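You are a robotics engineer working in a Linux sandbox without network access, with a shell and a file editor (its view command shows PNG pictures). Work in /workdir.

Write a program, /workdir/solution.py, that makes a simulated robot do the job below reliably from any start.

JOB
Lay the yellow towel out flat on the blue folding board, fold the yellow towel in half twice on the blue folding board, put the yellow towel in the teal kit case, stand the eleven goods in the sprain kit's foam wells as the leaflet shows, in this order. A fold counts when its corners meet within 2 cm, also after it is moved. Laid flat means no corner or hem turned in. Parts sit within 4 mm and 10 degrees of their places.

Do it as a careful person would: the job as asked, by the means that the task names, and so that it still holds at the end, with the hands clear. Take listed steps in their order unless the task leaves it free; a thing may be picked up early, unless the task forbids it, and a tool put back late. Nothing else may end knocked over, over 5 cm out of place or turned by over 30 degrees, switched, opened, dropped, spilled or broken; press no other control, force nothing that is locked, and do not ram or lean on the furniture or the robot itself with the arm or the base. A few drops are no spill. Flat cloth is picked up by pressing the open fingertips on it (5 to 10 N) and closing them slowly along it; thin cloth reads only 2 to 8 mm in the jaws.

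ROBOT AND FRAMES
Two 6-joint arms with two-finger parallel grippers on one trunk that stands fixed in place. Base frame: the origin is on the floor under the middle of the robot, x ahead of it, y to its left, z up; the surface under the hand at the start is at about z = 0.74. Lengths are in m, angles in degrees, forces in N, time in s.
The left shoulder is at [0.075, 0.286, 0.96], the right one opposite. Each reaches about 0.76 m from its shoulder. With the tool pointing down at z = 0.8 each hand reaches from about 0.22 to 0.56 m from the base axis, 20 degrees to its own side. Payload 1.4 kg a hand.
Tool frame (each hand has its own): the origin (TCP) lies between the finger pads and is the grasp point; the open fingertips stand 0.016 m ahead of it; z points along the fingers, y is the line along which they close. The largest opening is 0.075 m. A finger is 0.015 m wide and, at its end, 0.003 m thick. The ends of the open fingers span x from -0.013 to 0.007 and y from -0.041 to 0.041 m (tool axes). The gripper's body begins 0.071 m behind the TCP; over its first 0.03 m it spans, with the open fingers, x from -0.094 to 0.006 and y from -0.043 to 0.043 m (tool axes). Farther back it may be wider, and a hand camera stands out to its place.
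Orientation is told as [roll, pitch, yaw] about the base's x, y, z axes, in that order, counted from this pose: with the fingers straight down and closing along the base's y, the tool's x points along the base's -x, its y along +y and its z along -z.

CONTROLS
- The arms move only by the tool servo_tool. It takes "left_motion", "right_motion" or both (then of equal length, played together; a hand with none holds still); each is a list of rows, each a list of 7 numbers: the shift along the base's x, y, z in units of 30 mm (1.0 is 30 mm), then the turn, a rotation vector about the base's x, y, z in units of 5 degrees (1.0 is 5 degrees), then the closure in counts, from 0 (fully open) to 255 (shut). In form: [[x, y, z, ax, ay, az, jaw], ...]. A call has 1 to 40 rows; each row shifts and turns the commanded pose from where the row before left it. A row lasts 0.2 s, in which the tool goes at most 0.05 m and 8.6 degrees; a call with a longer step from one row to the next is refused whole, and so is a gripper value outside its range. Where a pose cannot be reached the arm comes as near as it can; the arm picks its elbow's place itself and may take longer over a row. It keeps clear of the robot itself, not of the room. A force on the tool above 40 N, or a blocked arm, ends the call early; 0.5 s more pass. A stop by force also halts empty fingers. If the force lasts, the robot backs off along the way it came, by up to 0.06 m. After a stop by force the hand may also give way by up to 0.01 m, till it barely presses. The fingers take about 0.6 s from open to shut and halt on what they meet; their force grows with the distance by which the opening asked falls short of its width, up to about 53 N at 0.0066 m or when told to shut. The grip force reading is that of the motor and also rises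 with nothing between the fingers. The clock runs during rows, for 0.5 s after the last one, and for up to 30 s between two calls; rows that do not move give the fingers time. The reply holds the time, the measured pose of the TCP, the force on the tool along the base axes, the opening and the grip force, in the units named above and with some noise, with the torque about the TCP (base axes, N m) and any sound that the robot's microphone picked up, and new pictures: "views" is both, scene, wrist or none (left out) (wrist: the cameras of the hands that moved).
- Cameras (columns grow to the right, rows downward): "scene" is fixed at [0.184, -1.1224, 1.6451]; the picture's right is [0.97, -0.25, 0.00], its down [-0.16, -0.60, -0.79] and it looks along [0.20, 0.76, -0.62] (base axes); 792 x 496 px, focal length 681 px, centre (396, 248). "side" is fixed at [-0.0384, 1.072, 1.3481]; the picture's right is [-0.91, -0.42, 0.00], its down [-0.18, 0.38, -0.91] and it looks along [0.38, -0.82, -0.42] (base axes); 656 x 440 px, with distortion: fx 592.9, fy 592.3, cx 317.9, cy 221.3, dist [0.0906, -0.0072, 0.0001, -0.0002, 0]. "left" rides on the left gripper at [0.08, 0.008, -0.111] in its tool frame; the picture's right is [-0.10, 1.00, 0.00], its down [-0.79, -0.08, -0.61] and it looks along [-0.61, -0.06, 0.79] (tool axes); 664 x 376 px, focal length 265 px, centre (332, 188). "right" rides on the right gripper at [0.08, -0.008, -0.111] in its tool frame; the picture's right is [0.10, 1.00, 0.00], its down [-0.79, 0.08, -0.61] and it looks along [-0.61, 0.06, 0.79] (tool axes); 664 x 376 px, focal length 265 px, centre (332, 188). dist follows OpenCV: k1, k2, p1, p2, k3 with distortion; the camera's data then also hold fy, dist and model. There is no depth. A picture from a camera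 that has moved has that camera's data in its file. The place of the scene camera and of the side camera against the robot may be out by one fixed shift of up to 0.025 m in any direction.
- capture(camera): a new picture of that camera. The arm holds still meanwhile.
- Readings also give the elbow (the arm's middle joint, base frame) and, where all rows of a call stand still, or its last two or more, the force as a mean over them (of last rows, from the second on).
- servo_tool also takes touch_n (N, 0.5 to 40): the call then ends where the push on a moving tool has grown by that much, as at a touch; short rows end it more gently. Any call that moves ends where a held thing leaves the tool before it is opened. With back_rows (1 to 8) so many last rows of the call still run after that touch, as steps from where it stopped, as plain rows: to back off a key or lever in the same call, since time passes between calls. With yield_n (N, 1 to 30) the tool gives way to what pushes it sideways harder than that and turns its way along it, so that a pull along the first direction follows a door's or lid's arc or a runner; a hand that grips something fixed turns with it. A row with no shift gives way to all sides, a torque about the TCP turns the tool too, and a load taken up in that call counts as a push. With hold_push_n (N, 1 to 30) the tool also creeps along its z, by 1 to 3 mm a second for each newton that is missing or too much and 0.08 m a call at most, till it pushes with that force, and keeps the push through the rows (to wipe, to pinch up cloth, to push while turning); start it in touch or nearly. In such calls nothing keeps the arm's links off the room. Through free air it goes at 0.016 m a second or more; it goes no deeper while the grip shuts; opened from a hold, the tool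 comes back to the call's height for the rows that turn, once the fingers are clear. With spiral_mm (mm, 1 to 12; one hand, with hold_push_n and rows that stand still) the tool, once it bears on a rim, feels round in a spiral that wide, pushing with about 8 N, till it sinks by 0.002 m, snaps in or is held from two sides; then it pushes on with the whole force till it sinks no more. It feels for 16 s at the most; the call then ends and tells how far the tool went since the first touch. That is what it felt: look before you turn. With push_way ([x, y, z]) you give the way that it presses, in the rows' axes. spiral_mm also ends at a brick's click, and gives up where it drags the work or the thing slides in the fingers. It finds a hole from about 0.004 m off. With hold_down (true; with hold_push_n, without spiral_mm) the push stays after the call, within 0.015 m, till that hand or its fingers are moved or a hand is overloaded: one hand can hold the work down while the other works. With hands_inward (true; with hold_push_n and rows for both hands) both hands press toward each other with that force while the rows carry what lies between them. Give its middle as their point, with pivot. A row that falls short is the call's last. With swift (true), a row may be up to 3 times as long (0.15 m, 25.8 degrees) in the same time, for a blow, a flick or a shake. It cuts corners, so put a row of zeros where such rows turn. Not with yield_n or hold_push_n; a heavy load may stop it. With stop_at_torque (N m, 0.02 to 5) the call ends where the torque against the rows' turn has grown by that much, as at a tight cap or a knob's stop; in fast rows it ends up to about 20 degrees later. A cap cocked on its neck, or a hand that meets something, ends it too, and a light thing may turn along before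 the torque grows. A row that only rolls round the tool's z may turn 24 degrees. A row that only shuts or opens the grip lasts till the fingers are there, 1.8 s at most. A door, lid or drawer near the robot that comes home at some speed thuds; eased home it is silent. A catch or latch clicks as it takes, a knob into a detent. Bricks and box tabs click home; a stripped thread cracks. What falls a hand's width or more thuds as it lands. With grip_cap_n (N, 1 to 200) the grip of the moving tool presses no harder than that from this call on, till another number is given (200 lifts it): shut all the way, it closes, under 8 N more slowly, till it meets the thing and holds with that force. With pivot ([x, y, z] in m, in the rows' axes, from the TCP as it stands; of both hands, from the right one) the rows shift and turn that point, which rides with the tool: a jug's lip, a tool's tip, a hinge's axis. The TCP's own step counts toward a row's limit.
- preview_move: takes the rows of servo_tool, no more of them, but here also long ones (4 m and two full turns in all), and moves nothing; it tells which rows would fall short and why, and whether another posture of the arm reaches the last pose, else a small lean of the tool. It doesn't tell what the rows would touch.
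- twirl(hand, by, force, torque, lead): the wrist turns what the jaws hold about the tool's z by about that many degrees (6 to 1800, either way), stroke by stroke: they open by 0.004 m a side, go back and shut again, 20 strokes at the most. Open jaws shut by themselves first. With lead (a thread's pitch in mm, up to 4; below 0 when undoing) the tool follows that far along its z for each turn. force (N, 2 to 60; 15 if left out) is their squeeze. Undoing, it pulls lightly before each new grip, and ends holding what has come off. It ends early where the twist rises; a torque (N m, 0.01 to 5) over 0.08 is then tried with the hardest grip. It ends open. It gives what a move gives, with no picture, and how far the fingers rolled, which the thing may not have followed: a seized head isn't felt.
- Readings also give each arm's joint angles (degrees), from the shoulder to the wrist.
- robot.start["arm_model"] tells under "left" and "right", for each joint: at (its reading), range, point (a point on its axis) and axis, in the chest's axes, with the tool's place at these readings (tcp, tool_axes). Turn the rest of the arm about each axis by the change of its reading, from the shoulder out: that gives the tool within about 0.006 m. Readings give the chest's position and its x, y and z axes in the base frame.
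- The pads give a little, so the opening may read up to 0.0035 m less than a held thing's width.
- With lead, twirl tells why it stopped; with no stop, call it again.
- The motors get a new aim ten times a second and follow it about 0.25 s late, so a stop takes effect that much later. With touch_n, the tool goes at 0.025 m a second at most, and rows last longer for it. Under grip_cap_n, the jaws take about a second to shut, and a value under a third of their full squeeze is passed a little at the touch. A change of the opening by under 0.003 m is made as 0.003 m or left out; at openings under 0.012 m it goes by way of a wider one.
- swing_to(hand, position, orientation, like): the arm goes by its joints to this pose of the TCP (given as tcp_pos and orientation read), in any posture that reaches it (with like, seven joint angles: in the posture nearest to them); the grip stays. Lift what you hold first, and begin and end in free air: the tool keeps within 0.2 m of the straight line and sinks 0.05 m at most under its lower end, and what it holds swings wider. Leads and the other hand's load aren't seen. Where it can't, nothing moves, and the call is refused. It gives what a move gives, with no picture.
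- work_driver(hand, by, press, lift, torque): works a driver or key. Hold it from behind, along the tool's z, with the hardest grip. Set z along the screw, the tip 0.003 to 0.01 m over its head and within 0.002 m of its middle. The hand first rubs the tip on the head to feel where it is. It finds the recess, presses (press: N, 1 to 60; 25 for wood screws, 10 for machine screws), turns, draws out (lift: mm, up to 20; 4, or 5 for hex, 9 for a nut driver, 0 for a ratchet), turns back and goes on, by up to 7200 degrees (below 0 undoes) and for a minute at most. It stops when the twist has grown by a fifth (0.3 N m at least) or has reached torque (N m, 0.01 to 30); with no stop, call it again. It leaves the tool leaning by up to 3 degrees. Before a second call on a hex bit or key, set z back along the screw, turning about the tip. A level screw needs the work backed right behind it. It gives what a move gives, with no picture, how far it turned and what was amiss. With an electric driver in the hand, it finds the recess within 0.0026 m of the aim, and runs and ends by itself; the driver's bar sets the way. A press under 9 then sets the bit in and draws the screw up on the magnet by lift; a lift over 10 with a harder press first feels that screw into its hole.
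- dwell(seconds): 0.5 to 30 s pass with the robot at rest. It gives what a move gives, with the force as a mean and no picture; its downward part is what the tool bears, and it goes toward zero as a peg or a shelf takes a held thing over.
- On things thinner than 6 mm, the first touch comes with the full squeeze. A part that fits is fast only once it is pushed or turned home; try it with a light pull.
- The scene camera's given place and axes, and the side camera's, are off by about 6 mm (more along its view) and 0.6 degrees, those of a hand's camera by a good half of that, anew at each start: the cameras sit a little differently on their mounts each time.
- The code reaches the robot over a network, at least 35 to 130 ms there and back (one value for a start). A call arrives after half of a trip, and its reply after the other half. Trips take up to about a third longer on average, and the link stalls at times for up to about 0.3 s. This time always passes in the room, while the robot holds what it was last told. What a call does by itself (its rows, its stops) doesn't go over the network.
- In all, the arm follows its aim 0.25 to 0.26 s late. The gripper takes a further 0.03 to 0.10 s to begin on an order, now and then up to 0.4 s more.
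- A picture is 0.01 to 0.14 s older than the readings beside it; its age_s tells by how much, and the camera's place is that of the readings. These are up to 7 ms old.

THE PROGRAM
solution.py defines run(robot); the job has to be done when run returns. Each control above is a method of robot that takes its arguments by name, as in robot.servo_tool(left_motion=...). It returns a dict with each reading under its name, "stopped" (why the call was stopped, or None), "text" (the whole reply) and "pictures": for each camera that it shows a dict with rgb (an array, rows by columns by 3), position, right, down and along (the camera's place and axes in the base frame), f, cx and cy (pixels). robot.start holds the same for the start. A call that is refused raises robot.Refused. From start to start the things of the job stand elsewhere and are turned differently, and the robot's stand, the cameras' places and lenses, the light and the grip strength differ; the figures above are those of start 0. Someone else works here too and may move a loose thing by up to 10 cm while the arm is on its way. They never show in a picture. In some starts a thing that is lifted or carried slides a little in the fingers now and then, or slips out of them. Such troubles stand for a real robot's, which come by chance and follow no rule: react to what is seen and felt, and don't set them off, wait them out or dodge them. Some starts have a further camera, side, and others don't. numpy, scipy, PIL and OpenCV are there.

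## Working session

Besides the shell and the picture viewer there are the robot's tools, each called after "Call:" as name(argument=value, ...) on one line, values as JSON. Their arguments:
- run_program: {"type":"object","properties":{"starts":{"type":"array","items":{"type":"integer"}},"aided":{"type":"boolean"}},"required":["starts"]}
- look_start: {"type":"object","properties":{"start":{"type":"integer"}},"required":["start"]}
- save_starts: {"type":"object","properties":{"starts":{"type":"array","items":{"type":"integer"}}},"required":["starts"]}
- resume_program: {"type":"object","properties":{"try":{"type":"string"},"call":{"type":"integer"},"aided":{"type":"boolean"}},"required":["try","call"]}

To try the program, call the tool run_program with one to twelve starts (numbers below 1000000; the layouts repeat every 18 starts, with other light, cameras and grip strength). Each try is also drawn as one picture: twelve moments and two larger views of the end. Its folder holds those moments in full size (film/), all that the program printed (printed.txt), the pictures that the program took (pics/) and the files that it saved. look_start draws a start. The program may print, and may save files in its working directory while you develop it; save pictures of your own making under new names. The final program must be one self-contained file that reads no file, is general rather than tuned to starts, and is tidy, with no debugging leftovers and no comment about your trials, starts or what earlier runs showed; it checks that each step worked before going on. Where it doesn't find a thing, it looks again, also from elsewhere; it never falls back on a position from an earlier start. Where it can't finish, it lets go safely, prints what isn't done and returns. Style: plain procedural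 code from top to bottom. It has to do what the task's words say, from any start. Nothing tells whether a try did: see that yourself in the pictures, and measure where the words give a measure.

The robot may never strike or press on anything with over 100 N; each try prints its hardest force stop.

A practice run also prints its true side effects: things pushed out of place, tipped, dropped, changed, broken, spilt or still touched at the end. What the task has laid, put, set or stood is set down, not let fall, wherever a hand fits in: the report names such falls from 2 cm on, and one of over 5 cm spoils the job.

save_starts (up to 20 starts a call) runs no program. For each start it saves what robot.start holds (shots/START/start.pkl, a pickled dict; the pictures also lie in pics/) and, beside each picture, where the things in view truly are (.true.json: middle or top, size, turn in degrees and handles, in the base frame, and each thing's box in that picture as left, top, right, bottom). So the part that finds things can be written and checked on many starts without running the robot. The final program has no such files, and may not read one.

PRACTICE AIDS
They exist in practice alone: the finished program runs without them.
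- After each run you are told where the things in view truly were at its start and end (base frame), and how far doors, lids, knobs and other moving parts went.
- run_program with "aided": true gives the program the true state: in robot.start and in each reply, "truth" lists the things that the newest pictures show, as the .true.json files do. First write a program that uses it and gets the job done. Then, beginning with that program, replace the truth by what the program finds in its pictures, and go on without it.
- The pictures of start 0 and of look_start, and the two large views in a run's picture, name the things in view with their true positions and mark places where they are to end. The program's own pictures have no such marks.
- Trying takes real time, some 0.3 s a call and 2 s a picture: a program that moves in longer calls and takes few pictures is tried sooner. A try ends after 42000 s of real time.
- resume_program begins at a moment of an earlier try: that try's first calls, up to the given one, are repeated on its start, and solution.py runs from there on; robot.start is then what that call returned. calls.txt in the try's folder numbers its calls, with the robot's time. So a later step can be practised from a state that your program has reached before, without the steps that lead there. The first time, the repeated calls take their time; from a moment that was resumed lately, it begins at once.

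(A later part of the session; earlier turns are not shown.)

Call:
run_program(starts=[0,1,2,3,4,6,7,9,10,14,16,17], aided=true)

```text
start 0: the program ran to its end; ended at 422 s after 166 calls; force stops 0; side effects: none; picture: runs/022_start0/film.png
truly, at the start (base frame, m): yellow towel middle [0.484, 0.161, 0.764], its own corners [[0.491, 0.249, 0.749], [0.431, 0.143, 0.748], [0.468, 0.025, 0.749], [0.57, 0.229, 0.75]], 35% lying open; blue folding board top [0.455, 0.2, 0.746], turned -90.0 degrees; teal kit case top [0.385, -0.151, 0.744], turned -89.0 degrees; teal kit case middle [0.447, -0.149, 0.752], turned -89.0 degrees; beige crepe bandage middle [0.335, -0.411, 0.765], turned -124.0 degrees; beige crepe bandage middle [0.637, -0.318, 0.765], turned -33.0 degrees; blue spray can middle [0.465, -0.419, 0.785], turned 43.0 degrees; green balm jar middle [0.61, -0.478, 0.76], turned 62.0 degrees; white strapping roll middle [0.647, -0.413, 0.752], turned 93.0 degrees; white strapping roll middle [0.44, -0.511, 0.752], turned 53.0 degrees; red plaster box middle [0.462, -0.343, 0.767], turned -37.0 degrees; pink saline vial middle [0.474, -0.294, 0.766], turned -7.0 degrees; pink saline vial middle [0.349, -0.358, 0.766], turned -178.0 degrees; pink saline vial middle [0.577, -0.366, 0.766], turned 151.0 degrees; pink saline vial middle [0.313, -0.471, 0.766], turned 5.0 degrees
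truly, at the end (base frame, m): yellow towel middle [0.484, 0.161, 0.764], its own corners [[0.491, 0.249, 0.749], [0.431, 0.143, 0.748], [0.468, 0.025, 0.749], [0.57, 0.229, 0.75]], 35% lying open; blue folding board top [0.455, 0.2, 0.746], turned -90.0 degrees; teal kit case top [0.365, -0.16, 0.744], turned -87.0 degrees; teal kit case middle [0.427, -0.157, 0.752], turned -87.0 degrees; beige crepe bandage middle [0.558, -0.071, 0.769], turned -87.0 degrees; beige crepe bandage middle [0.56, -0.125, 0.769], turned -27.0 degrees; blue spray can middle [0.57, -0.17, 0.779], turned -116.0 degrees; green balm jar middle [0.567, -0.231, 0.764], turned 22.0 degrees; white strapping roll middle [0.503, -0.126, 0.762], turned -176.0 degrees; white strapping roll middle [0.456, -0.514, 0.752], turned 54.0 degrees; red plaster box middle [0.503, -0.17, 0.771], turned -87.0 degrees; pink saline vial middle [0.522, -0.209, 0.77], turned -87.0 degrees; pink saline vial middle [0.522, -0.239, 0.77], turned -87.0 degrees; pink saline vial middle [0.494, -0.241, 0.77], turned -103.0 degrees; pink saline vial middle [0.491, -0.211, 0.77], turned -84.0 degrees

start 1: the program ran to its end; ended at 176 s after 84 calls; force stops 0; side effects: none; picture: runs/022_start1/film.png
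truly, at the start (base frame, m): yellow towel middle [0.399, 0.265, 0.766], its own corners [[0.364, 0.347, 0.749], [0.363, 0.227, 0.75], [0.472, 0.271, 0.754], [0.417, 0.357, 0.749]], 38% lying open; blue folding board top [0.405, 0.25, 0.746], turned -90.0 degrees; teal kit case top [0.328, -0.118, 0.744], turned -83.0 degrees; teal kit case middle [0.39, -0.111, 0.752], turned -83.0 degrees; beige crepe bandage middle [0.376, -0.329, 0.765], turned 164.0 degrees; beige crepe bandage middle [0.446, -0.394, 0.765], turned -107.0 degrees; blue spray can middle [0.242, -0.299, 0.785], turned 178.0 degrees; green balm jar middle [0.326, -0.433, 0.76], turned 59.0 degrees; white strapping roll middle [0.495, -0.287, 0.752], turned 64.0 degrees; white strapping roll middle [0.246, -0.373, 0.752], turned -144.0 degrees; red plaster box middle [0.629, -0.352, 0.767], turned 67.0 degrees; pink saline vial middle [0.619, -0.125, 0.766], turned -108.0 degrees; pink saline vial middle [0.704, -0.347, 0.766], turned -109.0 degrees; pink saline vial middle [0.548, -0.377, 0.766], turned 77.0 degrees; pink saline vial middle [0.604, -0.246, 0.766], turned -39.0 degrees
truly, at the end (base frame, m): yellow towel middle [0.399, 0.265, 0.766], its own corners [[0.364, 0.347, 0.749], [0.363, 0.227, 0.75], [0.472, 0.271, 0.754], [0.417, 0.357, 0.749]], 38% lying open; teal kit case top [0.328, -0.118, 0.744], turned -83.0 degrees; teal kit case middle [0.391, -0.111, 0.752], turned -83.0 degrees; beige crepe bandage middle [0.516, -0.017, 0.769], turned -88.0 degrees; beige crepe bandage middle [0.522, -0.07, 0.769], turned -84.0 degrees; blue spray can middle [0.529, -0.122, 0.789], turned -83.0 degrees; green balm jar middle [0.402, -0.38, 0.761], turned 99.0 degrees; white strapping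 roll middle [0.457, -0.023, 0.756], turned -90.0 degrees; white strapping roll middle [0.297, -0.454, 0.752], turned -141.0 degrees; red plaster box middle [0.629, -0.352, 0.767], turned 67.0 degrees; pink saline vial middle [0.619, -0.125, 0.766], turned -108.0 degrees; pink saline vial middle [0.704, -0.347, 0.766], turned -109.0 degrees; pink saline vial middle [0.548, -0.377, 0.766], turned 77.0 degrees; pink saline vial middle [0.604, -0.246, 0.766], turned -39.0 degrees; leaflet middle [0.759, -0.077, 0.873], turned -88.0 degrees
   call 40 stopped: stopped in row 14 (right hand): the held thing left the tool; the commanded pose is now the measured one

start 2: the program ran to its end; ended at 342 s after 195 calls; force stops 0; side effects: none; picture: runs/022_start2/film.png
truly, at the start (base frame, m): yellow towel middle [0.408, 0.326, 0.767], its own corners [[0.359, 0.409, 0.749], [0.38, 0.289, 0.749], [0.486, 0.227, 0.749], [0.434, 0.409, 0.749]], 35% lying open; blue folding board top [0.455, 0.35, 0.746], turned -90.0 degrees; teal kit case top [0.376, 0.015, 0.744], turned -95.0 degrees; teal kit case middle [0.439, 0.009, 0.752], turned -95.0 degrees; beige crepe bandage middle [0.456, -0.177, 0.765], turned 105.0 degrees; beige crepe bandage middle [0.367, -0.161, 0.765], turned -7.0 degrees; blue spray can middle [0.51, -0.264, 0.785], turned -132.0 degrees; green balm jar middle [0.635, -0.343, 0.76], turned 33.0 degrees; white strapping roll middle [0.593, -0.239, 0.752], turned 39.0 degrees; white strapping roll middle [0.457, -0.386, 0.752], turned 90.0 degrees; red plaster box middle [0.597, -0.166, 0.767], turned 72.0 degrees; pink saline vial middle [0.264, -0.191, 0.766], turned 137.0 degrees; pink saline vial middle [0.38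, -0.24, 0.766], turned 103.0 degrees; pink saline vial middle [0.313, -0.164, 0.766], turned 104.0 degrees; pink saline vial middle [0.417, -0.301, 0.766], turned 24.0 degrees
truly, at the end (base frame, m): yellow towel middle [0.408, 0.326, 0.767], its own corners [[0.359, 0.409, 0.749], [0.38, 0.289, 0.749], [0.486, 0.227, 0.749], [0.434, 0.409, 0.749]], 35% lying open; blue folding board top [0.455, 0.35, 0.746], turned -90.0 degrees; teal kit case top [0.376, 0.015, 0.744], turned -95.0 degrees; teal kit case middle [0.439, 0.009, 0.752], turned -95.0 degrees; beige crepe bandage middle [0.574, 0.024, 0.769], turned -155.0 degrees; beige crepe bandage middle [0.581, 0.077, 0.769], turned -59.0 degrees; blue spray can middle [0.571, -0.029, 0.789], turned -94.0 degrees; green balm jar middle [0.568, -0.081, 0.764], turned 10.0 degrees; white strapping roll middle [0.517, 0.027, 0.756], turned 25.0 degrees; white strapping roll middle [0.521, 0.081, 0.764], turned -127.0 degrees; red plaster box middle [0.514, -0.016, 0.771], turned 85.0 degrees; pink saline vial middle [0.525, -0.055, 0.77], turned -102.0 degrees; pink saline vial middle [0.494, -0.053, 0.77], turned -95.0 degrees; pink saline vial middle [0.493, -0.084, 0.77], turned -103.0 degrees; pink saline vial middle [0.522, -0.086, 0.77], turned -87.0 degrees

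start 3: the program ran to its end; ended at 331 s after 243 calls; force stops 0; side effects: none; picture: runs/022_start3/film.png
truly, at the start (base frame, m): yellow towel middle [0.337, 0.341, 0.763], its own corners [[0.314, 0.432, 0.749], [0.291, 0.312, 0.748], [0.392, 0.185, 0.749], [0.41, 0.408, 0.749]], 43% lying open; blue folding board top [0.355, 0.35, 0.746], turned -90.0 degrees; teal kit case top [0.257, 0.024, 0.744], turned -89.0 degrees; teal kit case middle [0.319, 0.025, 0.752], turned -89.0 degrees; beige crepe bandage middle [0.177, -0.277, 0.765], turned 18.0 degrees; beige crepe bandage middle [0.466, -0.339, 0.765], turned 82.0 degrees; blue spray can middle [0.368, -0.284, 0.785], turned -136.0 degrees; green balm jar middle [0.306, -0.375, 0.76], turned -137.0 degrees; white strapping roll middle [0.456, -0.27, 0.752], turned 60.0 degrees; white strapping roll middle [0.324, -0.145, 0.752], turned 154.0 degrees; red plaster box middle [0.433, -0.204, 0.767], turned -81.0 degrees; pink saline vial middle [0.319, -0.212, 0.766], turned 92.0 degrees; pink saline vial middle [0.515, -0.24, 0.766], turned 150.0 degrees; pink saline vial middle [0.556, -0.28, 0.766], turned -105.0 degrees; pink saline vial middle [0.399, -0.372, 0.766], turned -7.0 degrees
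truly, at the end (base frame, m): yellow towel middle [0.337, 0.341, 0.763], its own corners [[0.314, 0.432, 0.749], [0.291, 0.312, 0.748], [0.392, 0.185, 0.749], [0.41, 0.408, 0.749]], 43% lying open; blue folding board top [0.355, 0.35, 0.746], turned -90.0 degrees; teal kit case top [0.257, 0.023, 0.744], turned -89.0 degrees; teal kit case middle [0.319, 0.024, 0.752], turned -89.0 degrees; beige crepe bandage middle [0.177, -0.277, 0.765], turned 18.0 degrees; beige crepe bandage middle [0.454, 0.106, 0.769], turned -134.0 degrees; blue spray can middle [0.455, 0.001, 0.789], turned -89.0 degrees; green balm jar middle [0.457, -0.052, 0.764], turned -90.0 degrees; white strapping roll middle [0.394, 0.053, 0.756], turned -98.0 degrees; white strapping roll middle [0.393, 0.106, 0.756], turned -94.0 degrees; red plaster box middle [0.395, 0.007, 0.771], turned -88.0 degrees; pink saline vial middle [0.41, -0.03, 0.77], turned -89.0 degrees; pink saline vial middle [0.411, -0.062, 0.77], turned -87.0 degrees; pink saline vial middle [0.369, -0.071, 0.771], turned -89.0 degrees; pink saline vial middle [0.38, -0.032, 0.77], turned -89.0 degrees
   call 169 stopped: stopped in row 4 (right hand): it sank and bears again, or is held from two sides; the commanded pose is now the measured one
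   call 183 stopped: stopped in row 4 (right hand): it sank and bears again, or is held from two sides; the commanded pose is now the measured one
   call 209 stopped: stopped in row 4 (right hand): it sank and bears again, or is held from two sides; the commanded pose is now the measured one

start 4: the program ran to its end; ended at 378 s after 159 calls; force stops 0; side effects: none; picture: runs/022_start4/film.png
truly, at the start (base frame, m): yellow towel middle [0.395, 0.272, 0.763], its own corners [[0.387, 0.357, 0.749], [0.334, 0.247, 0.749], [0.462, 0.127, 0.749], [0.454, 0.323, 0.749]], 46% lying open; blue folding board top [0.405, 0.25, 0.746], turned -90.0 degrees; teal kit case top [0.306, -0.077, 0.744], turned -92.0 degrees; teal kit case middle [0.369, -0.079, 0.752], turned -92.0 degrees; beige crepe bandage middle [0.325, -0.295, 0.765], turned 122.0 degrees; beige crepe bandage middle [0.508, -0.339, 0.765], turned -109.0 degrees; blue spray can middle [0.382, -0.46, 0.785], turned -139.0 degrees; green balm jar middle [0.579, -0.245, 0.76], turned 69.0 degrees; white strapping roll middle [0.578, -0.456, 0.752], turned -117.0 degrees; white strapping roll middle [0.403, -0.375, 0.752], turned 60.0 degrees; red plaster box middle [0.239, -0.337, 0.767], turned 135.0 degrees; pink saline vial middle [0.337, -0.406, 0.766], turned 150.0 degrees; pink saline vial middle [0.277, -0.49, 0.766], turned -40.0 degrees; pink saline vial middle [0.662, -0.318, 0.766], turned 133.0 degrees; pink saline vial middle [0.643, -0.359, 0.766], turned 125.0 degrees
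truly, at the end (base frame, m): yellow towel middle [0.395, 0.272, 0.763], its own corners [[0.387, 0.357, 0.749], [0.334, 0.247, 0.749], [0.462, 0.127, 0.749], [0.454, 0.323, 0.749]], 46% lying open; blue folding board top [0.405, 0.25, 0.746], turned -90.0 degrees; teal kit case top [0.306, -0.077, 0.744], turned -92.0 degrees; teal kit case middle [0.368, -0.079, 0.752], turned -92.0 degrees; beige crepe bandage middle [0.503, -0.058, 0.769], turned -92.0 degrees; beige crepe bandage middle [0.507, -0.006, 0.769], turned -92.0 degrees; blue spray can middle [0.503, -0.112, 0.789], turned -92.0 degrees; green balm jar middle [0.501, -0.162, 0.764], turned -16.0 degrees; white strapping roll middle [0.446, -0.057, 0.756], turned -93.0 degrees; white strapping roll middle [0.448, -0.002, 0.756], turned -92.0 degrees; red plaster box middle [0.443, -0.089, 0.772], turned -96.0 degrees; pink saline vial middle [0.331, -0.383, 0.748], turned -165.0 degrees; pink saline vial middle [0.456, -0.172, 0.77], turned -93.0 degrees; pink saline vial middle [0.427, -0.17, 0.77], turned -131.0 degrees; pink saline vial middle [0.426, -0.138, 0.77], turned -115.0 degrees

start 6: the program ran to its end; ended at 314 s after 195 calls; force stops 0; side effects: none; picture: runs/022_start6/film.png
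truly, at the start (base frame, m): yellow towel middle [0.496, 0.319, 0.767], its own corners [[0.468, 0.394, 0.749], [0.47, 0.284, 0.749], [0.556, 0.2, 0.796], [0.539, 0.406, 0.749]], 37% lying open; blue folding board top [0.455, 0.3, 0.746], turned -90.0 degrees; teal kit case top [0.424, -0.032, 0.744], turned -90.0 degrees; teal kit case middle [0.487, -0.032, 0.752], turned -90.0 degrees; beige crepe bandage middle [0.486, -0.387, 0.765], turned 67.0 degrees; beige crepe bandage middle [0.61, -0.195, 0.765], turned -18.0 degrees; blue spray can middle [0.571, -0.401, 0.785], turned -25.0 degrees; green balm jar middle [0.379, -0.392, 0.76], turned 169.0 degrees; white strapping roll middle [0.435, -0.207, 0.752], turned -123.0 degrees; white strapping roll middle [0.338, -0.23, 0.752], turned -73.0 degrees; red plaster box middle [0.603, -0.313, 0.767], turned 149.0 degrees; pink saline vial middle [0.314, -0.359, 0.766], turned 30.0 degrees; pink saline vial middle [0.506, -0.25, 0.766], turned -140.0 degrees; pink saline vial middle [0.53, -0.301, 0.766], turned -74.0 degrees; pink saline vial middle [0.427, -0.281, 0.766], turned 111.0 degrees
truly, at the end (base frame, m): yellow towel middle [0.496, 0.319, 0.767], its own corners [[0.468, 0.394, 0.749], [0.47, 0.284, 0.749], [0.556, 0.2, 0.796], [0.539, 0.406, 0.749]], 37% lying open; blue folding board top [0.455, 0.3, 0.746], turned -90.0 degrees; teal kit case top [0.425, -0.032, 0.744], turned -90.0 degrees; teal kit case middle [0.487, -0.032, 0.752], turned -90.0 degrees; beige crepe bandage middle [0.623, 0.048, 0.769], turned -163.0 degrees; beige crepe bandage middle [0.622, -0.005, 0.769], turned 20.0 degrees; blue spray can middle [0.622, -0.059, 0.789], turned -42.0 degrees; green balm jar middle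 [0.622, -0.112, 0.764], turned -85.0 degrees; white strapping roll middle [0.562, 0.048, 0.764], turned -87.0 degrees; white strapping roll middle [0.562, -0.006, 0.764], turned -87.0 degrees; red plaster box middle [0.564, -0.05, 0.771], turned 90.0 degrees; pink saline vial middle [0.548, -0.12, 0.77], turned -53.0 degrees; pink saline vial middle [0.578, -0.089, 0.77], turned -90.0 degrees; pink saline vial middle [0.579, -0.12, 0.77], turned -89.0 degrees; pink saline vial middle [0.549, -0.089, 0.77], turned -112.0 degrees

start 7: the program ran to its end; ended at 385 s after 181 calls; force stops 0; side effects: none; picture: runs/022_start7/film.png
truly, at the start (base frame, m): yellow towel middle [0.38, 0.325, 0.766], its own corners [[0.336, 0.399, 0.749], [0.36, 0.285, 0.748], [0.507, 0.227, 0.749], [0.407, 0.406, 0.749]], 41% lying open; blue folding board top [0.355, 0.35, 0.746], turned -90.0 degrees; teal kit case top [0.284, 0.028, 0.744], turned -90.0 degrees; teal kit case middle [0.347, 0.028, 0.752], turned -90.0 degrees; beige crepe bandage middle [0.25, -0.212, 0.765], turned -116.0 degrees; beige crepe bandage middle [0.402, -0.32, 0.765], turned -118.0 degrees; blue spray can middle [0.465, -0.296, 0.785], turned 175.0 degrees; green balm jar middle [0.314, -0.315, 0.76], turned 150.0 degrees; white strapping roll middle [0.436, -0.15, 0.752], turned 137.0 degrees; white strapping roll middle [0.214, -0.31, 0.752], turned -73.0 degrees; red plaster box middle [0.566, -0.17, 0.767], turned 71.0 degrees; pink saline vial middle [0.294, -0.134, 0.766], turned 149.0 degrees; pink saline vial middle [0.59, -0.059, 0.766], turned -1.0 degrees; pink saline vial middle [0.511, -0.291, 0.766], turned 131.0 degrees; pink saline vial middle [0.512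, -0.169, 0.766], turned -13.0 degrees
truly, at the end (base frame, m): yellow towel middle [0.38, 0.325, 0.766], its own corners [[0.336, 0.399, 0.749], [0.36, 0.285, 0.748], [0.507, 0.227, 0.749], [0.407, 0.406, 0.749]], 41% lying open; blue folding board top [0.355, 0.35, 0.746], turned -90.0 degrees; teal kit case top [0.286, 0.029, 0.744], turned -90.0 degrees; teal kit case middle [0.349, 0.029, 0.752], turned -90.0 degrees; beige crepe bandage middle [0.485, 0.056, 0.769], turned -143.0 degrees; beige crepe bandage middle [0.485, 0.109, 0.769], turned -92.0 degrees; blue spray can middle [0.485, 0.002, 0.789], turned -90.0 degrees; green balm jar middle [0.483, -0.052, 0.764], turned -90.0 degrees; white strapping roll middle [0.423, 0.055, 0.756], turned -77.0 degrees; white strapping roll middle [0.428, 0.053, 0.781], turned 43.0 degrees; red plaster box middle [0.426, 0.01, 0.771], turned 90.0 degrees; pink saline vial middle [0.439, -0.059, 0.77], turned -86.0 degrees; pink saline vial middle [0.409, -0.059, 0.77], turned -37.0 degrees; pink saline vial middle [0.44, -0.026, 0.77], turned -89.0 degrees; pink saline vial middle [0.425, -0.038, 0.766], turned -112.0 degrees
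   call 20 stopped: stopped in row 4 (right hand): it sank and bears again, or is held from two sides; the commanded pose is now the measured one
   call 88 stopped: stopped in row 4 (right hand): it sank and bears again, or is held from two sides; the commanded pose is now the measured one
   call 112 stopped: stopped in row 4 (right hand): it sank and bears again, or is held from two sides; the commanded pose is now the measured one

start 9: the program ran to its end; ended at 399 s after 167 calls; force stops 0; side effects: none; picture: runs/022_start9/film.png
truly, at the start (base frame, m): yellow towel middle [0.484, 0.253, 0.764], its own corners [[0.482, 0.336, 0.749], [0.431, 0.223, 0.749], [0.489, 0.122, 0.753], [0.547, 0.31, 0.749]], 35% lying open; blue folding board top [0.455, 0.3, 0.746], turned -90.0 degrees; teal kit case top [0.365, -0.081, 0.744], turned -89.0 degrees; teal kit case middle [0.427, -0.08, 0.752], turned -89.0 degrees; beige crepe bandage middle [0.284, -0.276, 0.765], turned -137.0 degrees; beige crepe bandage middle [0.505, -0.276, 0.765], turned -102.0 degrees; blue spray can middle [0.667, -0.255, 0.785], turned 173.0 degrees; green balm jar middle [0.397, -0.31, 0.76], turned 124.0 degrees; white strapping roll middle [0.585, -0.31, 0.752], turned 12.0 degrees; white strapping roll middle [0.593, -0.402, 0.752], turned 104.0 degrees; red plaster box middle [0.724, -0.347, 0.767], turned -92.0 degrees; pink saline vial middle [0.688, -0.06, 0.766], turned -113.0 degrees; pink saline vial middle [0.564, -0.257, 0.766], turned 85.0 degrees; pink saline vial middle [0.656, -0.126, 0.766], turned 51.0 degrees; pink saline vial middle [0.526, -0.397, 0.766], turned -16.0 degrees
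truly, at the end (base frame, m): yellow towel middle [0.484, 0.253, 0.764], its own corners [[0.482, 0.336, 0.749], [0.431, 0.223, 0.749], [0.489, 0.122, 0.753], [0.547, 0.31, 0.749]], 35% lying open; blue folding board top [0.455, 0.3, 0.746], turned -90.0 degrees; teal kit case top [0.368, -0.083, 0.744], turned -89.0 degrees; teal kit case middle [0.43, -0.082, 0.752], turned -89.0 degrees; beige crepe bandage middle [0.565, -0.054, 0.769], turned -50.0 degrees; beige crepe bandage middle [0.564, 0.0, 0.769], turned -87.0 degrees; blue spray can middle [0.564, -0.107, 0.789], turned -120.0 degrees; green balm jar middle [0.567, -0.158, 0.764], turned -102.0 degrees; white strapping roll middle [0.505, -0.001, 0.756], turned 8.0 degrees; white strapping roll middle [0.506, -0.056, 0.756], turned -165.0 degrees; red plaster box middle [0.508, -0.1, 0.771], turned -89.0 degrees; pink saline vial middle [0.506, -0.168, 0.768], turned -179.0 degrees; pink saline vial middle [0.49, -0.171, 0.771], turned -180.0 degrees; pink saline vial middle [0.492, -0.133, 0.771], turned -8.0 degrees; pink saline vial middle [0.522, -0.137, 0.77], turned -88.0 degrees

start 10: the program ran to its end; ended at 286 s after 176 calls; force stops 0; side effects: none; picture: runs/022_start10/film.png
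truly, at the start (base frame, m): yellow towel middle [0.434, 0.375, 0.764], its own corners [[0.446, 0.458, 0.749], [0.378, 0.359, 0.748], [0.427, 0.231, 0.765], [0.513, 0.412, 0.75]], 40% lying open; blue folding board top [0.455, 0.35, 0.746], turned -90.0 degrees; teal kit case top [0.391, 0.009, 0.744], turned -92.0 degrees; teal kit case middle [0.453, 0.007, 0.752], turned -92.0 degrees; beige crepe bandage middle [0.329, -0.176, 0.765], turned -111.0 degrees; beige crepe bandage middle [0.737, -0.314, 0.765], turned -101.0 degrees; blue spray can middle [0.495, -0.386, 0.785], turned 24.0 degrees; green balm jar middle [0.537, -0.314, 0.76], turned -156.0 degrees; white strapping roll middle [0.42, -0.219, 0.752], turned -122.0 degrees; white strapping roll middle [0.343, -0.346, 0.752], turned 118.0 degrees; red plaster box middle [0.573, -0.155, 0.767], turned -109.0 degrees; pink saline vial middle [0.486, -0.174, 0.766], turned -161.0 degrees; pink saline vial middle [0.58, -0.253, 0.766], turned -77.0 degrees; pink saline vial middle [0.398, -0.281, 0.766], turned -13.0 degrees; pink saline vial middle [0.597, -0.301, 0.766], turned 36.0 degrees
truly, at the end (base frame, m): yellow towel middle [0.434, 0.375, 0.764], its own corners [[0.446, 0.458, 0.749], [0.378, 0.359, 0.748], [0.427, 0.231, 0.765], [0.513, 0.412, 0.75]], 40% lying open; blue folding board top [0.455, 0.35, 0.746], turned -90.0 degrees; teal kit case top [0.388, 0.01, 0.744], turned -92.0 degrees; teal kit case middle [0.45, 0.008, 0.752], turned -92.0 degrees; beige crepe bandage middle [0.329, -0.176, 0.765], turned -111.0 degrees; beige crepe bandage middle [0.586, 0.028, 0.769], turned -54.0 degrees; blue spray can middle [0.584, -0.025, 0.789], turned -10.0 degrees; green balm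 jar middle [0.581, -0.076, 0.764], turned -93.0 degrees; white strapping roll middle [0.529, 0.085, 0.756], turned -83.0 degrees; white strapping roll middle [0.53, 0.032, 0.756], turned -115.0 degrees; red plaster box middle [0.527, -0.014, 0.771], turned -92.0 degrees; pink saline vial middle [0.539, -0.051, 0.77], turned -92.0 degrees; pink saline vial middle [0.51, -0.051, 0.77], turned -93.0 degrees; pink saline vial middle [0.539, -0.083, 0.77], turned -93.0 degrees; pink saline vial middle [0.509, -0.083, 0.77], turned 20.0 degrees

start 14: the program ran to its end; ended at 374 s after 178 calls; force stops 0; side effects: sprain plasters broken; picture: runs/022_start14/film.png
truly, at the start (base frame, m): yellow towel middle [0.513, 0.331, 0.762], its own corners [[0.508, 0.418, 0.749], [0.456, 0.305, 0.749], [0.606, 0.186, 0.749], [0.596, 0.384, 0.749]], 47% lying open; blue folding board top [0.455, 0.3, 0.746], turned -90.0 degrees; teal kit case top [0.396, -0.038, 0.744], turned -100.0 degrees; teal kit case middle [0.458, -0.049, 0.752], turned -100.0 degrees; beige crepe bandage middle [0.277, -0.23, 0.765], turned -90.0 degrees; beige crepe bandage middle [0.544, -0.308, 0.765], turned 160.0 degrees; blue spray can middle [0.62, -0.284, 0.785], turned -47.0 degrees; green balm jar middle [0.439, -0.439, 0.76], turned 28.0 degrees; white strapping roll middle [0.468, -0.23, 0.752], turned -80.0 degrees; white strapping roll middle [0.325, -0.32, 0.752], turned -125.0 degrees; red plaster box middle [0.531, -0.378, 0.767], turned 97.0 degrees; pink saline vial middle [0.553, -0.232, 0.766], turned 160.0 degrees; pink saline vial middle [0.364, -0.221, 0.766], turned -22.0 degrees; pink saline vial middle [0.415, -0.216, 0.766], turned -179.0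 degrees; pink saline vial middle [0.476, -0.292, 0.766], turned 101.0 degrees
truly, at the end (base frame, m): yellow towel middle [0.513, 0.331, 0.762], its own corners [[0.508, 0.418, 0.749], [0.456, 0.305, 0.749], [0.606, 0.186, 0.749], [0.596, 0.384, 0.749]], 47% lying open; blue folding board top [0.455, 0.3, 0.746], turned -90.0 degrees; teal kit case top [0.401, -0.037, 0.744], turned -100.0 degrees; teal kit case middle [0.463, -0.048, 0.752], turned -100.0 degrees; beige crepe bandage middle [0.6, -0.045, 0.769], turned -125.0 degrees; beige crepe bandage middle [0.61, 0.007, 0.769], turned -103.0 degrees; blue spray can middle [0.591, -0.097, 0.789], turned -42.0 degrees; green balm jar middle [0.582, -0.147, 0.764], turned -40.0 degrees; white strapping roll middle [0.541, -0.037, 0.756], turned -123.0 degrees; white strapping roll middle [0.551, 0.017, 0.756], turned -97.0 degrees; red plaster box middle [0.535, -0.081, 0.771], turned 81.0 degrees; pink saline vial middle [0.51, -0.144, 0.77], turned -100.0 degrees; pink saline vial middle [0.53, -0.127, 0.766], turned -83.0 degrees; pink saline vial middle [0.537, -0.15, 0.77], turned -100.0 degrees; pink saline vial middle [0.513, -0.114, 0.77], turned -100.0 degrees
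   call 42 stopped: stopped in row 4 (right hand): it sank and bears again, or is held from two sides; the commanded pose is now the measured one
   call 113 stopped: stopped in row 4 (right hand): it sank and bears again, or is held from two sides; the commanded pose is now the measured one

start 16: the program ran to its end; ended at 375 s after 156 calls; force stops 0; side effects: none; picture: runs/022_start16/film.png
truly, at the start (base frame, m): yellow towel middle [0.397, 0.237, 0.763], its own corners [[0.407, 0.323, 0.749], [0.342, 0.221, 0.749], [0.408, 0.085, 0.749], [0.474, 0.287, 0.75]], 42% lying open; blue folding board top [0.405, 0.25, 0.746], turned -90.0 degrees; teal kit case top [0.325, -0.089, 0.744], turned -92.0 degrees; teal kit case middle [0.388, -0.091, 0.752], turned -92.0 degrees; beige crepe bandage middle [0.426, -0.268, 0.765], turned -81.0 degrees; beige crepe bandage middle [0.485, -0.353, 0.765], turned -47.0 degrees; blue spray can middle [0.642, -0.359, 0.785], turned 17.0 degrees; green balm jar middle [0.577, -0.416, 0.76], turned 86.0 degrees; white strapping roll middle [0.413, -0.35, 0.752], turned -8.0 degrees; white strapping roll middle [0.289, -0.347, 0.752], turned 167.0 degrees; red plaster box middle [0.545, -0.248, 0.767], turned -96.0 degrees; pink saline vial middle [0.282, -0.282, 0.766], turned -154.0 degrees; pink saline vial middle [0.616, -0.149, 0.766], turned 131.0 degrees; pink saline vial middle [0.349, -0.273, 0.766], turned 45.0 degrees; pink saline vial middle [0.617, -0.281, 0.766], turned 70.0 degrees
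truly, at the end (base frame, m): yellow towel middle [0.397, 0.237, 0.763], its own corners [[0.407, 0.323, 0.749], [0.342, 0.221, 0.749], [0.408, 0.085, 0.749], [0.474, 0.287, 0.75]], 42% lying open; blue folding board top [0.405, 0.25, 0.746], turned -90.0 degrees; teal kit case top [0.324, -0.089, 0.744], turned -92.0 degrees; teal kit case middle [0.387, -0.091, 0.752], turned -92.0 degrees; beige crepe bandage middle [0.483, -0.264, 0.765], turned -72.0 degrees; beige crepe bandage middle [0.522, -0.07, 0.769], turned -91.0 degrees; blue spray can middle [0.521, -0.123, 0.789], turned -15.0 degrees; green balm jar middle [0.519, -0.176, 0.764], turned -173.0 degrees; white strapping roll middle [0.459, -0.069, 0.766], turned -114.0 degrees; white strapping roll middle [0.465, -0.015, 0.756], turned -89.0 degrees; red plaster box middle [0.463, -0.112, 0.771], turned -93.0 degrees; pink saline vial middle [0.477, -0.151, 0.77], turned -92.0 degrees; pink saline vial middle [0.445, -0.18, 0.77], turned -170.0 degrees; pink saline vial middle [0.479, -0.182, 0.771], turned -94.0 degrees; pink saline vial middle [0.447, -0.149, 0.77], turned 162.0 degrees

start 17: the program ran to its end; ended at 278 s after 176 calls; force stops 0; side effects: none; picture: runs/022_start17/film.png
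truly, at the start (base frame, m): yellow towel middle [0.34, 0.33, 0.766], its own corners [[0.332, 0.404, 0.749], [0.307, 0.3, 0.749], [0.39, 0.175, 0.749], [0.413, 0.412, 0.75]], 38% lying open; blue folding board top [0.405, 0.35, 0.746], turned -90.0 degrees; teal kit case top [0.341, -0.005, 0.744], turned -89.0 degrees; teal kit case middle [0.404, -0.004, 0.752], turned -89.0 degrees; beige crepe bandage middle [0.228, -0.195, 0.765], turned 74.0 degrees; beige crepe bandage middle [0.303, -0.193, 0.765], turned -131.0 degrees; blue spray can middle [0.564, -0.184, 0.785], turned 8.0 degrees; green balm jar middle [0.534, -0.273, 0.76], turned 87.0 degrees; white strapping roll middle [0.671, -0.23, 0.752], turned -92.0 degrees; white strapping roll middle [0.422, -0.177, 0.752], turned -133.0 degrees; red plaster box middle [0.428, -0.256, 0.767], turned 80.0 degrees; pink saline vial middle [0.313, -0.285, 0.766], turned -39.0 degrees; pink saline vial middle [0.593, -0.305, 0.766], turned 1.0 degrees; pink saline vial middle [0.613, -0.059, 0.766], turned 134.0 degrees; pink saline vial middle [0.353, -0.295, 0.766], turned -141.0 degrees
truly, at the end (base frame, m): yellow towel middle [0.34, 0.33, 0.766], its own corners [[0.332, 0.404, 0.749], [0.307, 0.3, 0.749], [0.39, 0.175, 0.749], [0.413, 0.412, 0.75]], 38% lying open; blue folding board top [0.405, 0.35, 0.746], turned -90.0 degrees; teal kit case top [0.341, -0.005, 0.744], turned -89.0 degrees; teal kit case middle [0.404, -0.004, 0.752], turned -89.0 degrees; beige crepe bandage middle [0.537, 0.023, 0.769], turned -7.0 degrees; beige crepe bandage middle [0.303, -0.193, 0.765], turned -131.0 degrees; blue spray can middle [0.538, -0.03, 0.789], turned -22.0 degrees; green balm jar middle [0.54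, -0.08, 0.764], turned -172.0 degrees; white strapping roll middle [0.48, 0.023, 0.756], turned -38.0 degrees; white strapping roll middle [0.48, 0.076, 0.756], turned -89.0 degrees; red plaster box middle [0.481, -0.022, 0.771], turned 90.0 degrees; pink saline vial middle [0.496, -0.059, 0.77], turned -89.0 degrees; pink saline vial middle [0.465, -0.061, 0.77], turned -27.0 degrees; pink saline vial middle [0.467, -0.091, 0.77], turned -179.0 degrees; pink saline vial middle [0.496, -0.092, 0.77], turned -89.0 degrees
```

```bash
cd /workdir && for s in 0 3 7 14; do sed -e 's/|loc11/|/g' -e 's/ F\[[^]]*\]//g' -e "s/['()]//g" -e 's/the commanded pose is now the measured one//' -e 's/stopped in row 4 right hand: it sank and bears again, or is held from two sides/SANK/' -e 's/case \[.*\] t/t/' runs/022_start$s/dev.txt | cut -c1-400; done; head -40 runs/022_start3/spiral.txt | cut -c1-300 | grep -v "^left_\|^right_\|^chest"
```

```text
start 0 spiral cap 10
ban t37 c10 at[-1.8,-0.1,-1.1] w41.2 f11 | hand[-2.3,-3.1,-0.6] tl1 off[-0.0,-0.0]pre[1.5,-1.4,5.8] rim[2.4,2.9,-1.8] 18s None end[4.6,5.0,-3.2] | hand[-1.2,-0.4,1.2] tl2 off[-0.0,0.0]pre[-0.2,0.2,-13.2] end[-4.7,-2.7,-8.2] z-8.7 => True [-1.9,-2.8,0.0], 0 t67 r5
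ban t37 c28 at[-0.4,2.7,0.7] w40.9 f12 | hand[-5.3,1.0,-2.2] tl0 off[1.9,0.6]pre[0.4,-4.1,-0.3] rim[5.1,-1.4,-1.3] 18s None end[13.2,1.3,-2.4] | hand[-4.0,-2.0,1.6] tl2 off[0.0,0.0]pre[1.1,1.2,-13.3] end[-3.5,1.0,-12.8] => True [-1.3,-1.0,0.0], 0 t117 r9
jar t37 c45 at[-4.2,7.0,-5.3] w38.2 f11 | hand[0.1,1.5,-1.8] tl1 off[2.5,-1.7]pre[3.5,0.1,2.2] end[1.4,-0.7,-10.1] z-13.9 => True [1.4,-1.8,-0.5], 0 t139 r11
can t27 c57 at[-0.6,-1.4,0.6] w34.0 f12 | hand[-2.1,-0.7,-1.1] tl0 off[1.5,0.2]pre[-1.3,2.9,1.2] rim[6.2,3.3,-0.5] 18s None end[17.0,8.8,-2.9] | hand[9.5,0.8,7.3] tl37 off[-0.0,-0.0]pre[-45.9,-1.0,-31.6] end[-0.3,2.8,-7.9] z-13.5 => True [5.9,8.9,-10.0], 96 t198 r16
rol t4 c75 at[6.7,-1.8,9.5] w0.0 f2 LOST
rol t42 c84 at[-4.5,-1.9,-0.6] w40.1 f11 |loc10 hand[-0.6,-7.0,-5.7] tl2 off[0.8,-1.8]pre[0.2,-3.3,1.8] rim[0.8,-0.5,-2.9] 18s None end[3.8,5.6,-10.7] z-15.6 => True [1.5,0.6,5.5], 19 t280 r21
box t19 c98 at[1.4,1.2,-1.0] w21.5 f8 | hand[-0.2,-0.7,-1.3] tl0 off[-2.4,-1.8]pre[-1.5,-2.1,2.9] end[-1.7,0.6,-6.6] z-12.0 => True [-0.8,1.0,0.5], 0 t299 r22
via t19 c110 at[1.7,2.3,1.1] w15.0 f13 | hand[0.6,-0.4,-0.5] tl1 off[1.4,0.4]pre[-1.6,0.7,6.9] end[0.3,-0.1,-8.9] z-13.6 => True [0.2,0.3,0.0], 0 t322 r23
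via t19 c122 at[-0.0,2.0,0.1] w15.0 f11 | hand[0.2,-0.8,-0.5] tl0 off[0.0,-0.0]pre[0.5,0.6,3.0] end[-0.1,0.4,-7.3] z-13.3 => True [-1.3,0.2,0.0], 0 t345 r25
via t19 c134 at[-1.1,1.7,0.4] w15.0 f10 |loc00 hand[0.5,2.2,-0.9] tl2 off[2.0,0.0]pre[2.1,-3.5,2.3] rim[3.4,-2.4,-0.2] 17s None end[3.3,0.4,-2.5] |loc00 hand[0.2,-0.7,2.6] tl3 off[0.0,-0.0]pre[-19.3,-4.7,6.1] end[1.4,1.0,-13.8] => True [0.2,-0.3,0.0], 0 t392 r28
via t27 c151 at[-0.7,0.6,-1.0] w15.2 f10 |loc10 hand[1.6,-1.8,-1.0] tl1 off[2.9,0.7]pre[-0.5,-0.5,-0.7] end[1.4,0.5,-5.8] z-12.0 => True [1.7,0.6,0.0], 0 t415 r30
start 3 spiral cap 15
ban t32 c106 at[2.0,0.1,2.9] w41.1 f10 | hand[3.1,2.1,-0.6] tl1 off[1.2,0.8]pre[3.2,0.5,3.6] end[1.9,0.3,-7.8] z-12.6 => True [1.4,-0.0,0.0], 0 t46 r4
bandage no plan
jar t19 c119 at[-0.7,2.1,1.0] w38.0 f9 | hand[0.6,0.7,-2.7] tl0 off[-0.2,2.0]pre[-1.0,0.7,0.9] end[0.6,2.1,-6.4] z-11.1 => True [1.6,0.2,-0.5], 0 t70 r6
can t19 c132 at[-1.3,-0.3,1.0] w34.1 f10 | hand[1.4,1.3,-0.7] tl1 off[2.3,-1.9]pre[3.4,-2.3,3.8] end[2.4,-0.9,-6.1] z-10.7 => True [1.5,0.8,0.0], 0 t91 r7
rol t22 c145 at[-0.1,-1.0,0.9] w39.8 f10 | hand[1.5,1.2,-0.8] tl0 off[-0.9,-1.2]pre[1.4,-2.5,1.6] rim[3.0,0.5,-1.5] 18s None end[0.9,2.4,-14.7] => True [-1.5,0.2,-0.5], 0 t132 r11
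rol t4 c158 at[-6.9,1.7,-3.4] w39.3 f13 | hand[1.3,0.8,-1.4] tl1 off[0.0,0.0]pre[0.4,1.8,4.6] rim[1.6,-1.0,-1.0] 8s SANK;  end[3.1,-4.1,-8.6] z-9.7 => True [-0.5,0.3,-0.5], 0 t175 r15
box t19 c173 at[-0.4,4.3,1.3] w21.3 f13 | hand[-2.1,-0.1,-1.5] tl1 off[-2.0,0.2]pre[0.5,-3.1,2.8] rim[-0.8,-1.6,-0.7] 5s SANK;  end[-1.3,-1.4,-13.8] => True [-1.3,-1.8,-0.5], 0 t203 r17
via t19 c186 at[-0.8,-1.6,-0.0] w15.1 f12 | hand[2.0,-0.5,-0.3] tl1 off[-2.9,-0.6]pre[-1.8,-2.3,-1.3] end[-1.3,-1.4,-6.2] z-10.9 => True [-0.9,0.1,0.0], 0 t229 r19
via t19 c199 at[0.8,0.9,2.6] w15.1 f12 | hand[2.9,1.4,-0.1] tl2 off[0.7,1.3]pre[0.8,1.5,3.2] rim[1.0,1.4,-0.8] 3s SANK;  end[5.2,4.9,-13.1] => True [-0.7,-1.0,0.0], 0 t258 r21
via t19 c212 at[-0.5,0.1,-0.6] w15.1 f10 | hand[-3.0,-0.3,-1.3] tl1 off[0.0,-0.0]pre[-0.3,-1.6,1.4] end[0.6,-2.4,-7.7] z-11.7 => True [-1.3,-1.4,0.0], 0 t281 r22
via t22 c225 at[-0.2,1.4,0.2] w15.1 f10 |loc10 hand[-1.4,-0.9,-1.3] tl1 off[1.4,1.4]pre[3.3,4.8,5.1] rim[3.2,3.0,-0.4] 17s None end[5.1,6.1,-5.3] z-5.7 => True [-12.7,-8.3,1.0], 57 t318 r24
start 7 spiral cap 22
ban t35 c10 at[-2.3,0.1,-1.5] w41.0 f18 | hand[-2.4,-0.9,-0.2] tl1 off[-0.5,-1.4]pre[-1.9,-1.7,2.4] rim[0.9,-0.1,-2.6] 4s SANK;  end[0.8,1.8,-12.3] => True [1.0,-0.6,0.0], 0 t43 r3
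ban t27 c23 at[-3.2,0.7,3.4] w41.0 f18 | hand[0.4,0.9,-2.9] tl2 off[0.0,-0.0]pre[-2.5,0.1,0.8] end[0.5,-0.8,-5.4] z-12.5 => True [0.1,1.4,0.0], 0 t68 r4
jar t19 c36 at[-2.5,1.3,-0.7] w37.8 f19 | hand[0.5,-0.3,-0.7] tl1 off[1.3,-1.5]pre[1.1,-1.6,2.4] end[0.6,-2.3,-8.0] z-12.7 => True [0.0,-1.3,-0.5], 0 t93 r6
can t25 c49 at[0.1,0.0,0.5] w33.8 f18 | hand[2.3,1.0,-1.5] tl1 off[-0.0,3.0]pre[1.4,0.5,3.7] end[0.9,1.7,-6.9] z-11.0 => True [1.1,-0.5,0.0], 0 t116 r8
rol t25 c62 at[-0.1,0.7,-0.0] w38.2 f18 | hand[0.5,1.0,-0.8] tl1 off[-0.8,1.3]pre[-12.1,2.2,6.4] rim[-12.1,0.8,4.3] 17s None end[-11.3,2.5,2.9] unseen => False None t167 r13
rol t7 c78 at[-2.5,0.3,-2.0] w41.0 f18 | hand[1.9,-0.7,2.2] tl1 off[0.0,-0.0]pre[12.2,-32.3,8.8] rim[9.7,-32.1,2.2] 16s SANK;  end[28.2,-24.5,9.2] | hand[1.1,-0.8,5.5] tl6 off[0.0,0.0]pre[7.8,-14.4,11.1] end[7.5,-13.3,8.1] | hand[0.5,0.1,0.1] tl6 off[0.0,-0.0]pre[7.4,-4.9,11.9] end[6.7,-4.0,11.2] => False [-0.8,-1.3,-0.5], 0 t228 r19
box t27 c102 at[-8.5,2.3,-7.1] w21.2 f19 | hand[-0.1,1.0,-3.7] tl1 off[1.5,-1.3]pre[1.2,2.6,5.0] rim[0.9,0.9,-2.3] 3s SANK;  end[0.3,-0.4,-13.8] => True [0.7,-2.2,-0.5], 0 t256 r21
via t19 c115 at[0.0,0.3,0.3] w14.8 f18 | hand[0.7,2.9,-2.4] tl2 off[-3.0,-0.4]pre[-2.4,-1.5,-1.3] end[-2.6,-0.7,-7.5] z-13.3 => True [-1.4,-1.0,0.0], 0 t281 r22
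via t19 c128 at[-1.9,-1.7,-1.5] w14.8 f18 | hand[-0.7,1.6,-1.2] tl1 off[-0.8,1.3]pre[-1.3,3.2,4.9] end[-2.3,1.4,-7.0] z-11.3 => True [-2.4,-1.0,0.0], 0 t306 r23
via t19 c141 at[-1.2,-3.8,-1.0] w14.8 f19 |loc10 hand[-2.1,0.4,-0.9] tl1 off[-0.0,0.0]pre[0.6,7.4,5.5] rim[-0.8,5.5,-0.4] 17s None end[1.7,9.6,-1.7] |loc10 hand[-0.3,-0.7,0.3] tl3 off[-0.0,0.0]pre[-7.7,9.6,0.2] end[-5.7,7.7,-0.1] |loc10 hand[-0.4,0.5,0.5] tl7 off[-0.0,0.0]pre[-6.9,2.3,-1.8] end[-3.0,2.8,-0.8] => False [14.7,-10.4,-4.0], 90 t353 r28
via t32 c165 at[-1.0,-2.8,-1.8] w14.8 f18 |loc00 hand[-0.0,-0.6,-1.7] tl0 off[-1.8,-0.8]pre[-4.2,0.9,2.5] end[-1.5,-0.7,-6.0] z-10.7 => True [-0.1,-0.8,0.0], 0 t373 r29
start 14 spiral cap 35
ban t45 c10 at[-0.6,-0.8,3.0] w40.8 f34 | hand[-1.4,-1.6,-1.0] tl0 off[2.7,-1.3]pre[3.0,-4.4,1.5] rim[2.9,-0.2,-0.7] 17s None end[7.6,0.7,-2.5] | hand[-1.0,-1.2,-0.3] tl2 off[-0.0,0.0]pre[8.9,-0.3,-0.8] end[7.8,2.6,-0.9] | hand[-0.1,0.3,-0.4] tl1 off[0.0,-0.0]pre[7.7,-0.6,1.1] end[7.2,-0.3,-1.1] => False [-4.5,-0.9,5.0], 17 t65 r5
ban t37 c33 at[-2.5,-1.3,-0.8] w40.8 f33 | hand[0.3,-0.7,0.5] tl1 off[1.4,-0.4]pre[2.2,-6.1,0.1] rim[2.3,-2.5,-1.0] 11s SANK;  end[1.2,-2.4,-13.2] => True [-0.3,-1.0,0.0], 0 t97 r8
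jar t27 c45 at[-0.5,1.8,0.2] w37.6 f34 | hand[1.5,-0.0,0.9] tl1 off[-0.0,-0.0]pre[1.7,-0.1,3.3] end[1.8,-0.1,-6.4] z-13.1 => True [0.6,0.6,-0.5], 0 t121 r10
can t35 c57 at[0.7,-2.1,4.6] w33.6 f34 | hand[-0.5,-0.1,0.3] tl1 off[-1.5,-1.3]pre[-2.1,-2.2,3.6] rim[0.7,-0.8,-2.6] 5s None end[27.7,8.8,-12.9] => True [-0.4,0.1,0.0], 0 t142 r12
rol t35 c69 at[-2.1,0.1,0.4] w41.0 f35 | hand[-3.2,-4.0,0.5] tl1 off[1.8,-2.4]pre[-0.5,-6.4,2.0] rim[4.6,-3.8,-1.2] 17s None end[6.0,-1.4,-3.8] | hand[-0.8,0.2,0.2] tl3 off[0.0,-0.0]pre[5.8,1.0,-0.6] end[5.2,2.1,-0.5] |loc10 hand[0.2,0.3,-0.1] tl1 off[-0.0,-0.0]pre[0.4,-2.9,-0.2] end[-0.3,-2.4,-3.0] => False [-0.3,-0.4,-0.5], 0 t196 r16
rol t27 c92 at[-1.1,-0.6,-0.8] w38.0 f33 | hand[1.9,-0.6,-0.3] tl1 off[-1.0,-1.1]pre[-0.7,-3.6,2.6] end[-0.6,-2.2,-8.4] z-13.3 => True [-1.4,-2.1,-0.5], 0 t217 r18
box t25 c104 at[-0.4,0.7,-0.4] w18.4 f28 | hand[-1.7,0.5,0.7] tl1 off[0.0,-0.0]pre[0.7,2.4,4.8] rim[0.9,-0.3,-0.4] 8s SANK;  end[0.3,-1.3,-12.7] => True [0.5,-2.4,-0.5], 0 t245 r20
via t22 c116 at[-3.3,-1.2,0.8] w15.2 f34 | hand[0.6,-0.3,-1.0] tl2 off[1.8,0.9]pre[4.5,0.3,3.7] rim[5.7,1.5,-0.6] 18s None end[12.7,0.9,-1.7] | hand[0.6,0.9,1.5] tl1 off[-0.0,-0.0]pre[-2.7,-8.0,0.1] end[4.5,-3.3,-0.4] | hand[-0.2,-0.5,-0.2] tl2 off[0.0,-0.0]pre[7.4,-3.6,2.6] end[7.0,-3.0,-0.4] => False [-21.3,-7.8,-4.0], 90 t295 r23
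via t19 c139 at[-2.2,-0.2,-2.7] w14.8 f34 | hand[0.3,-0.6,-0.2] tl0 off[-2.8,1.0]pre[-0.9,-2.0,5.4] end[-1.3,-0.8,-6.7] z-13.8 => True [-1.1,-0.2,0.0], 0 t318 r24
via t19 c151 at[-1.6,3.5,0.0] w15.0 f34 |loc10 hand[0.4,-0.3,-0.5] tl1 off[-1.4,-0.6]pre[-2.4,-3.9,0.1] end[0.5,-1.8,-7.7] z-12.7 => True [-0.5,-1.0,0.0], 0 t343 r26
via t19 c163 at[-0.8,-0.6,0.6] w15.0 f34 |loc10 hand[0.3,-1.5,0.3] tl1 off[-0.0,0.0]pre[1.6,-0.8,1.6] end[0.8,-0.7,-6.9] z-12.7 => True [1.5,0.7,0.0], 0 t365 r27
clock: 129.4
right joints allow a turn about the tool's z of: [120.0, -110.0]
the right tool went since the first touch: [-0.0004, 0.0011, -0.0019]

clock: 171.0
```

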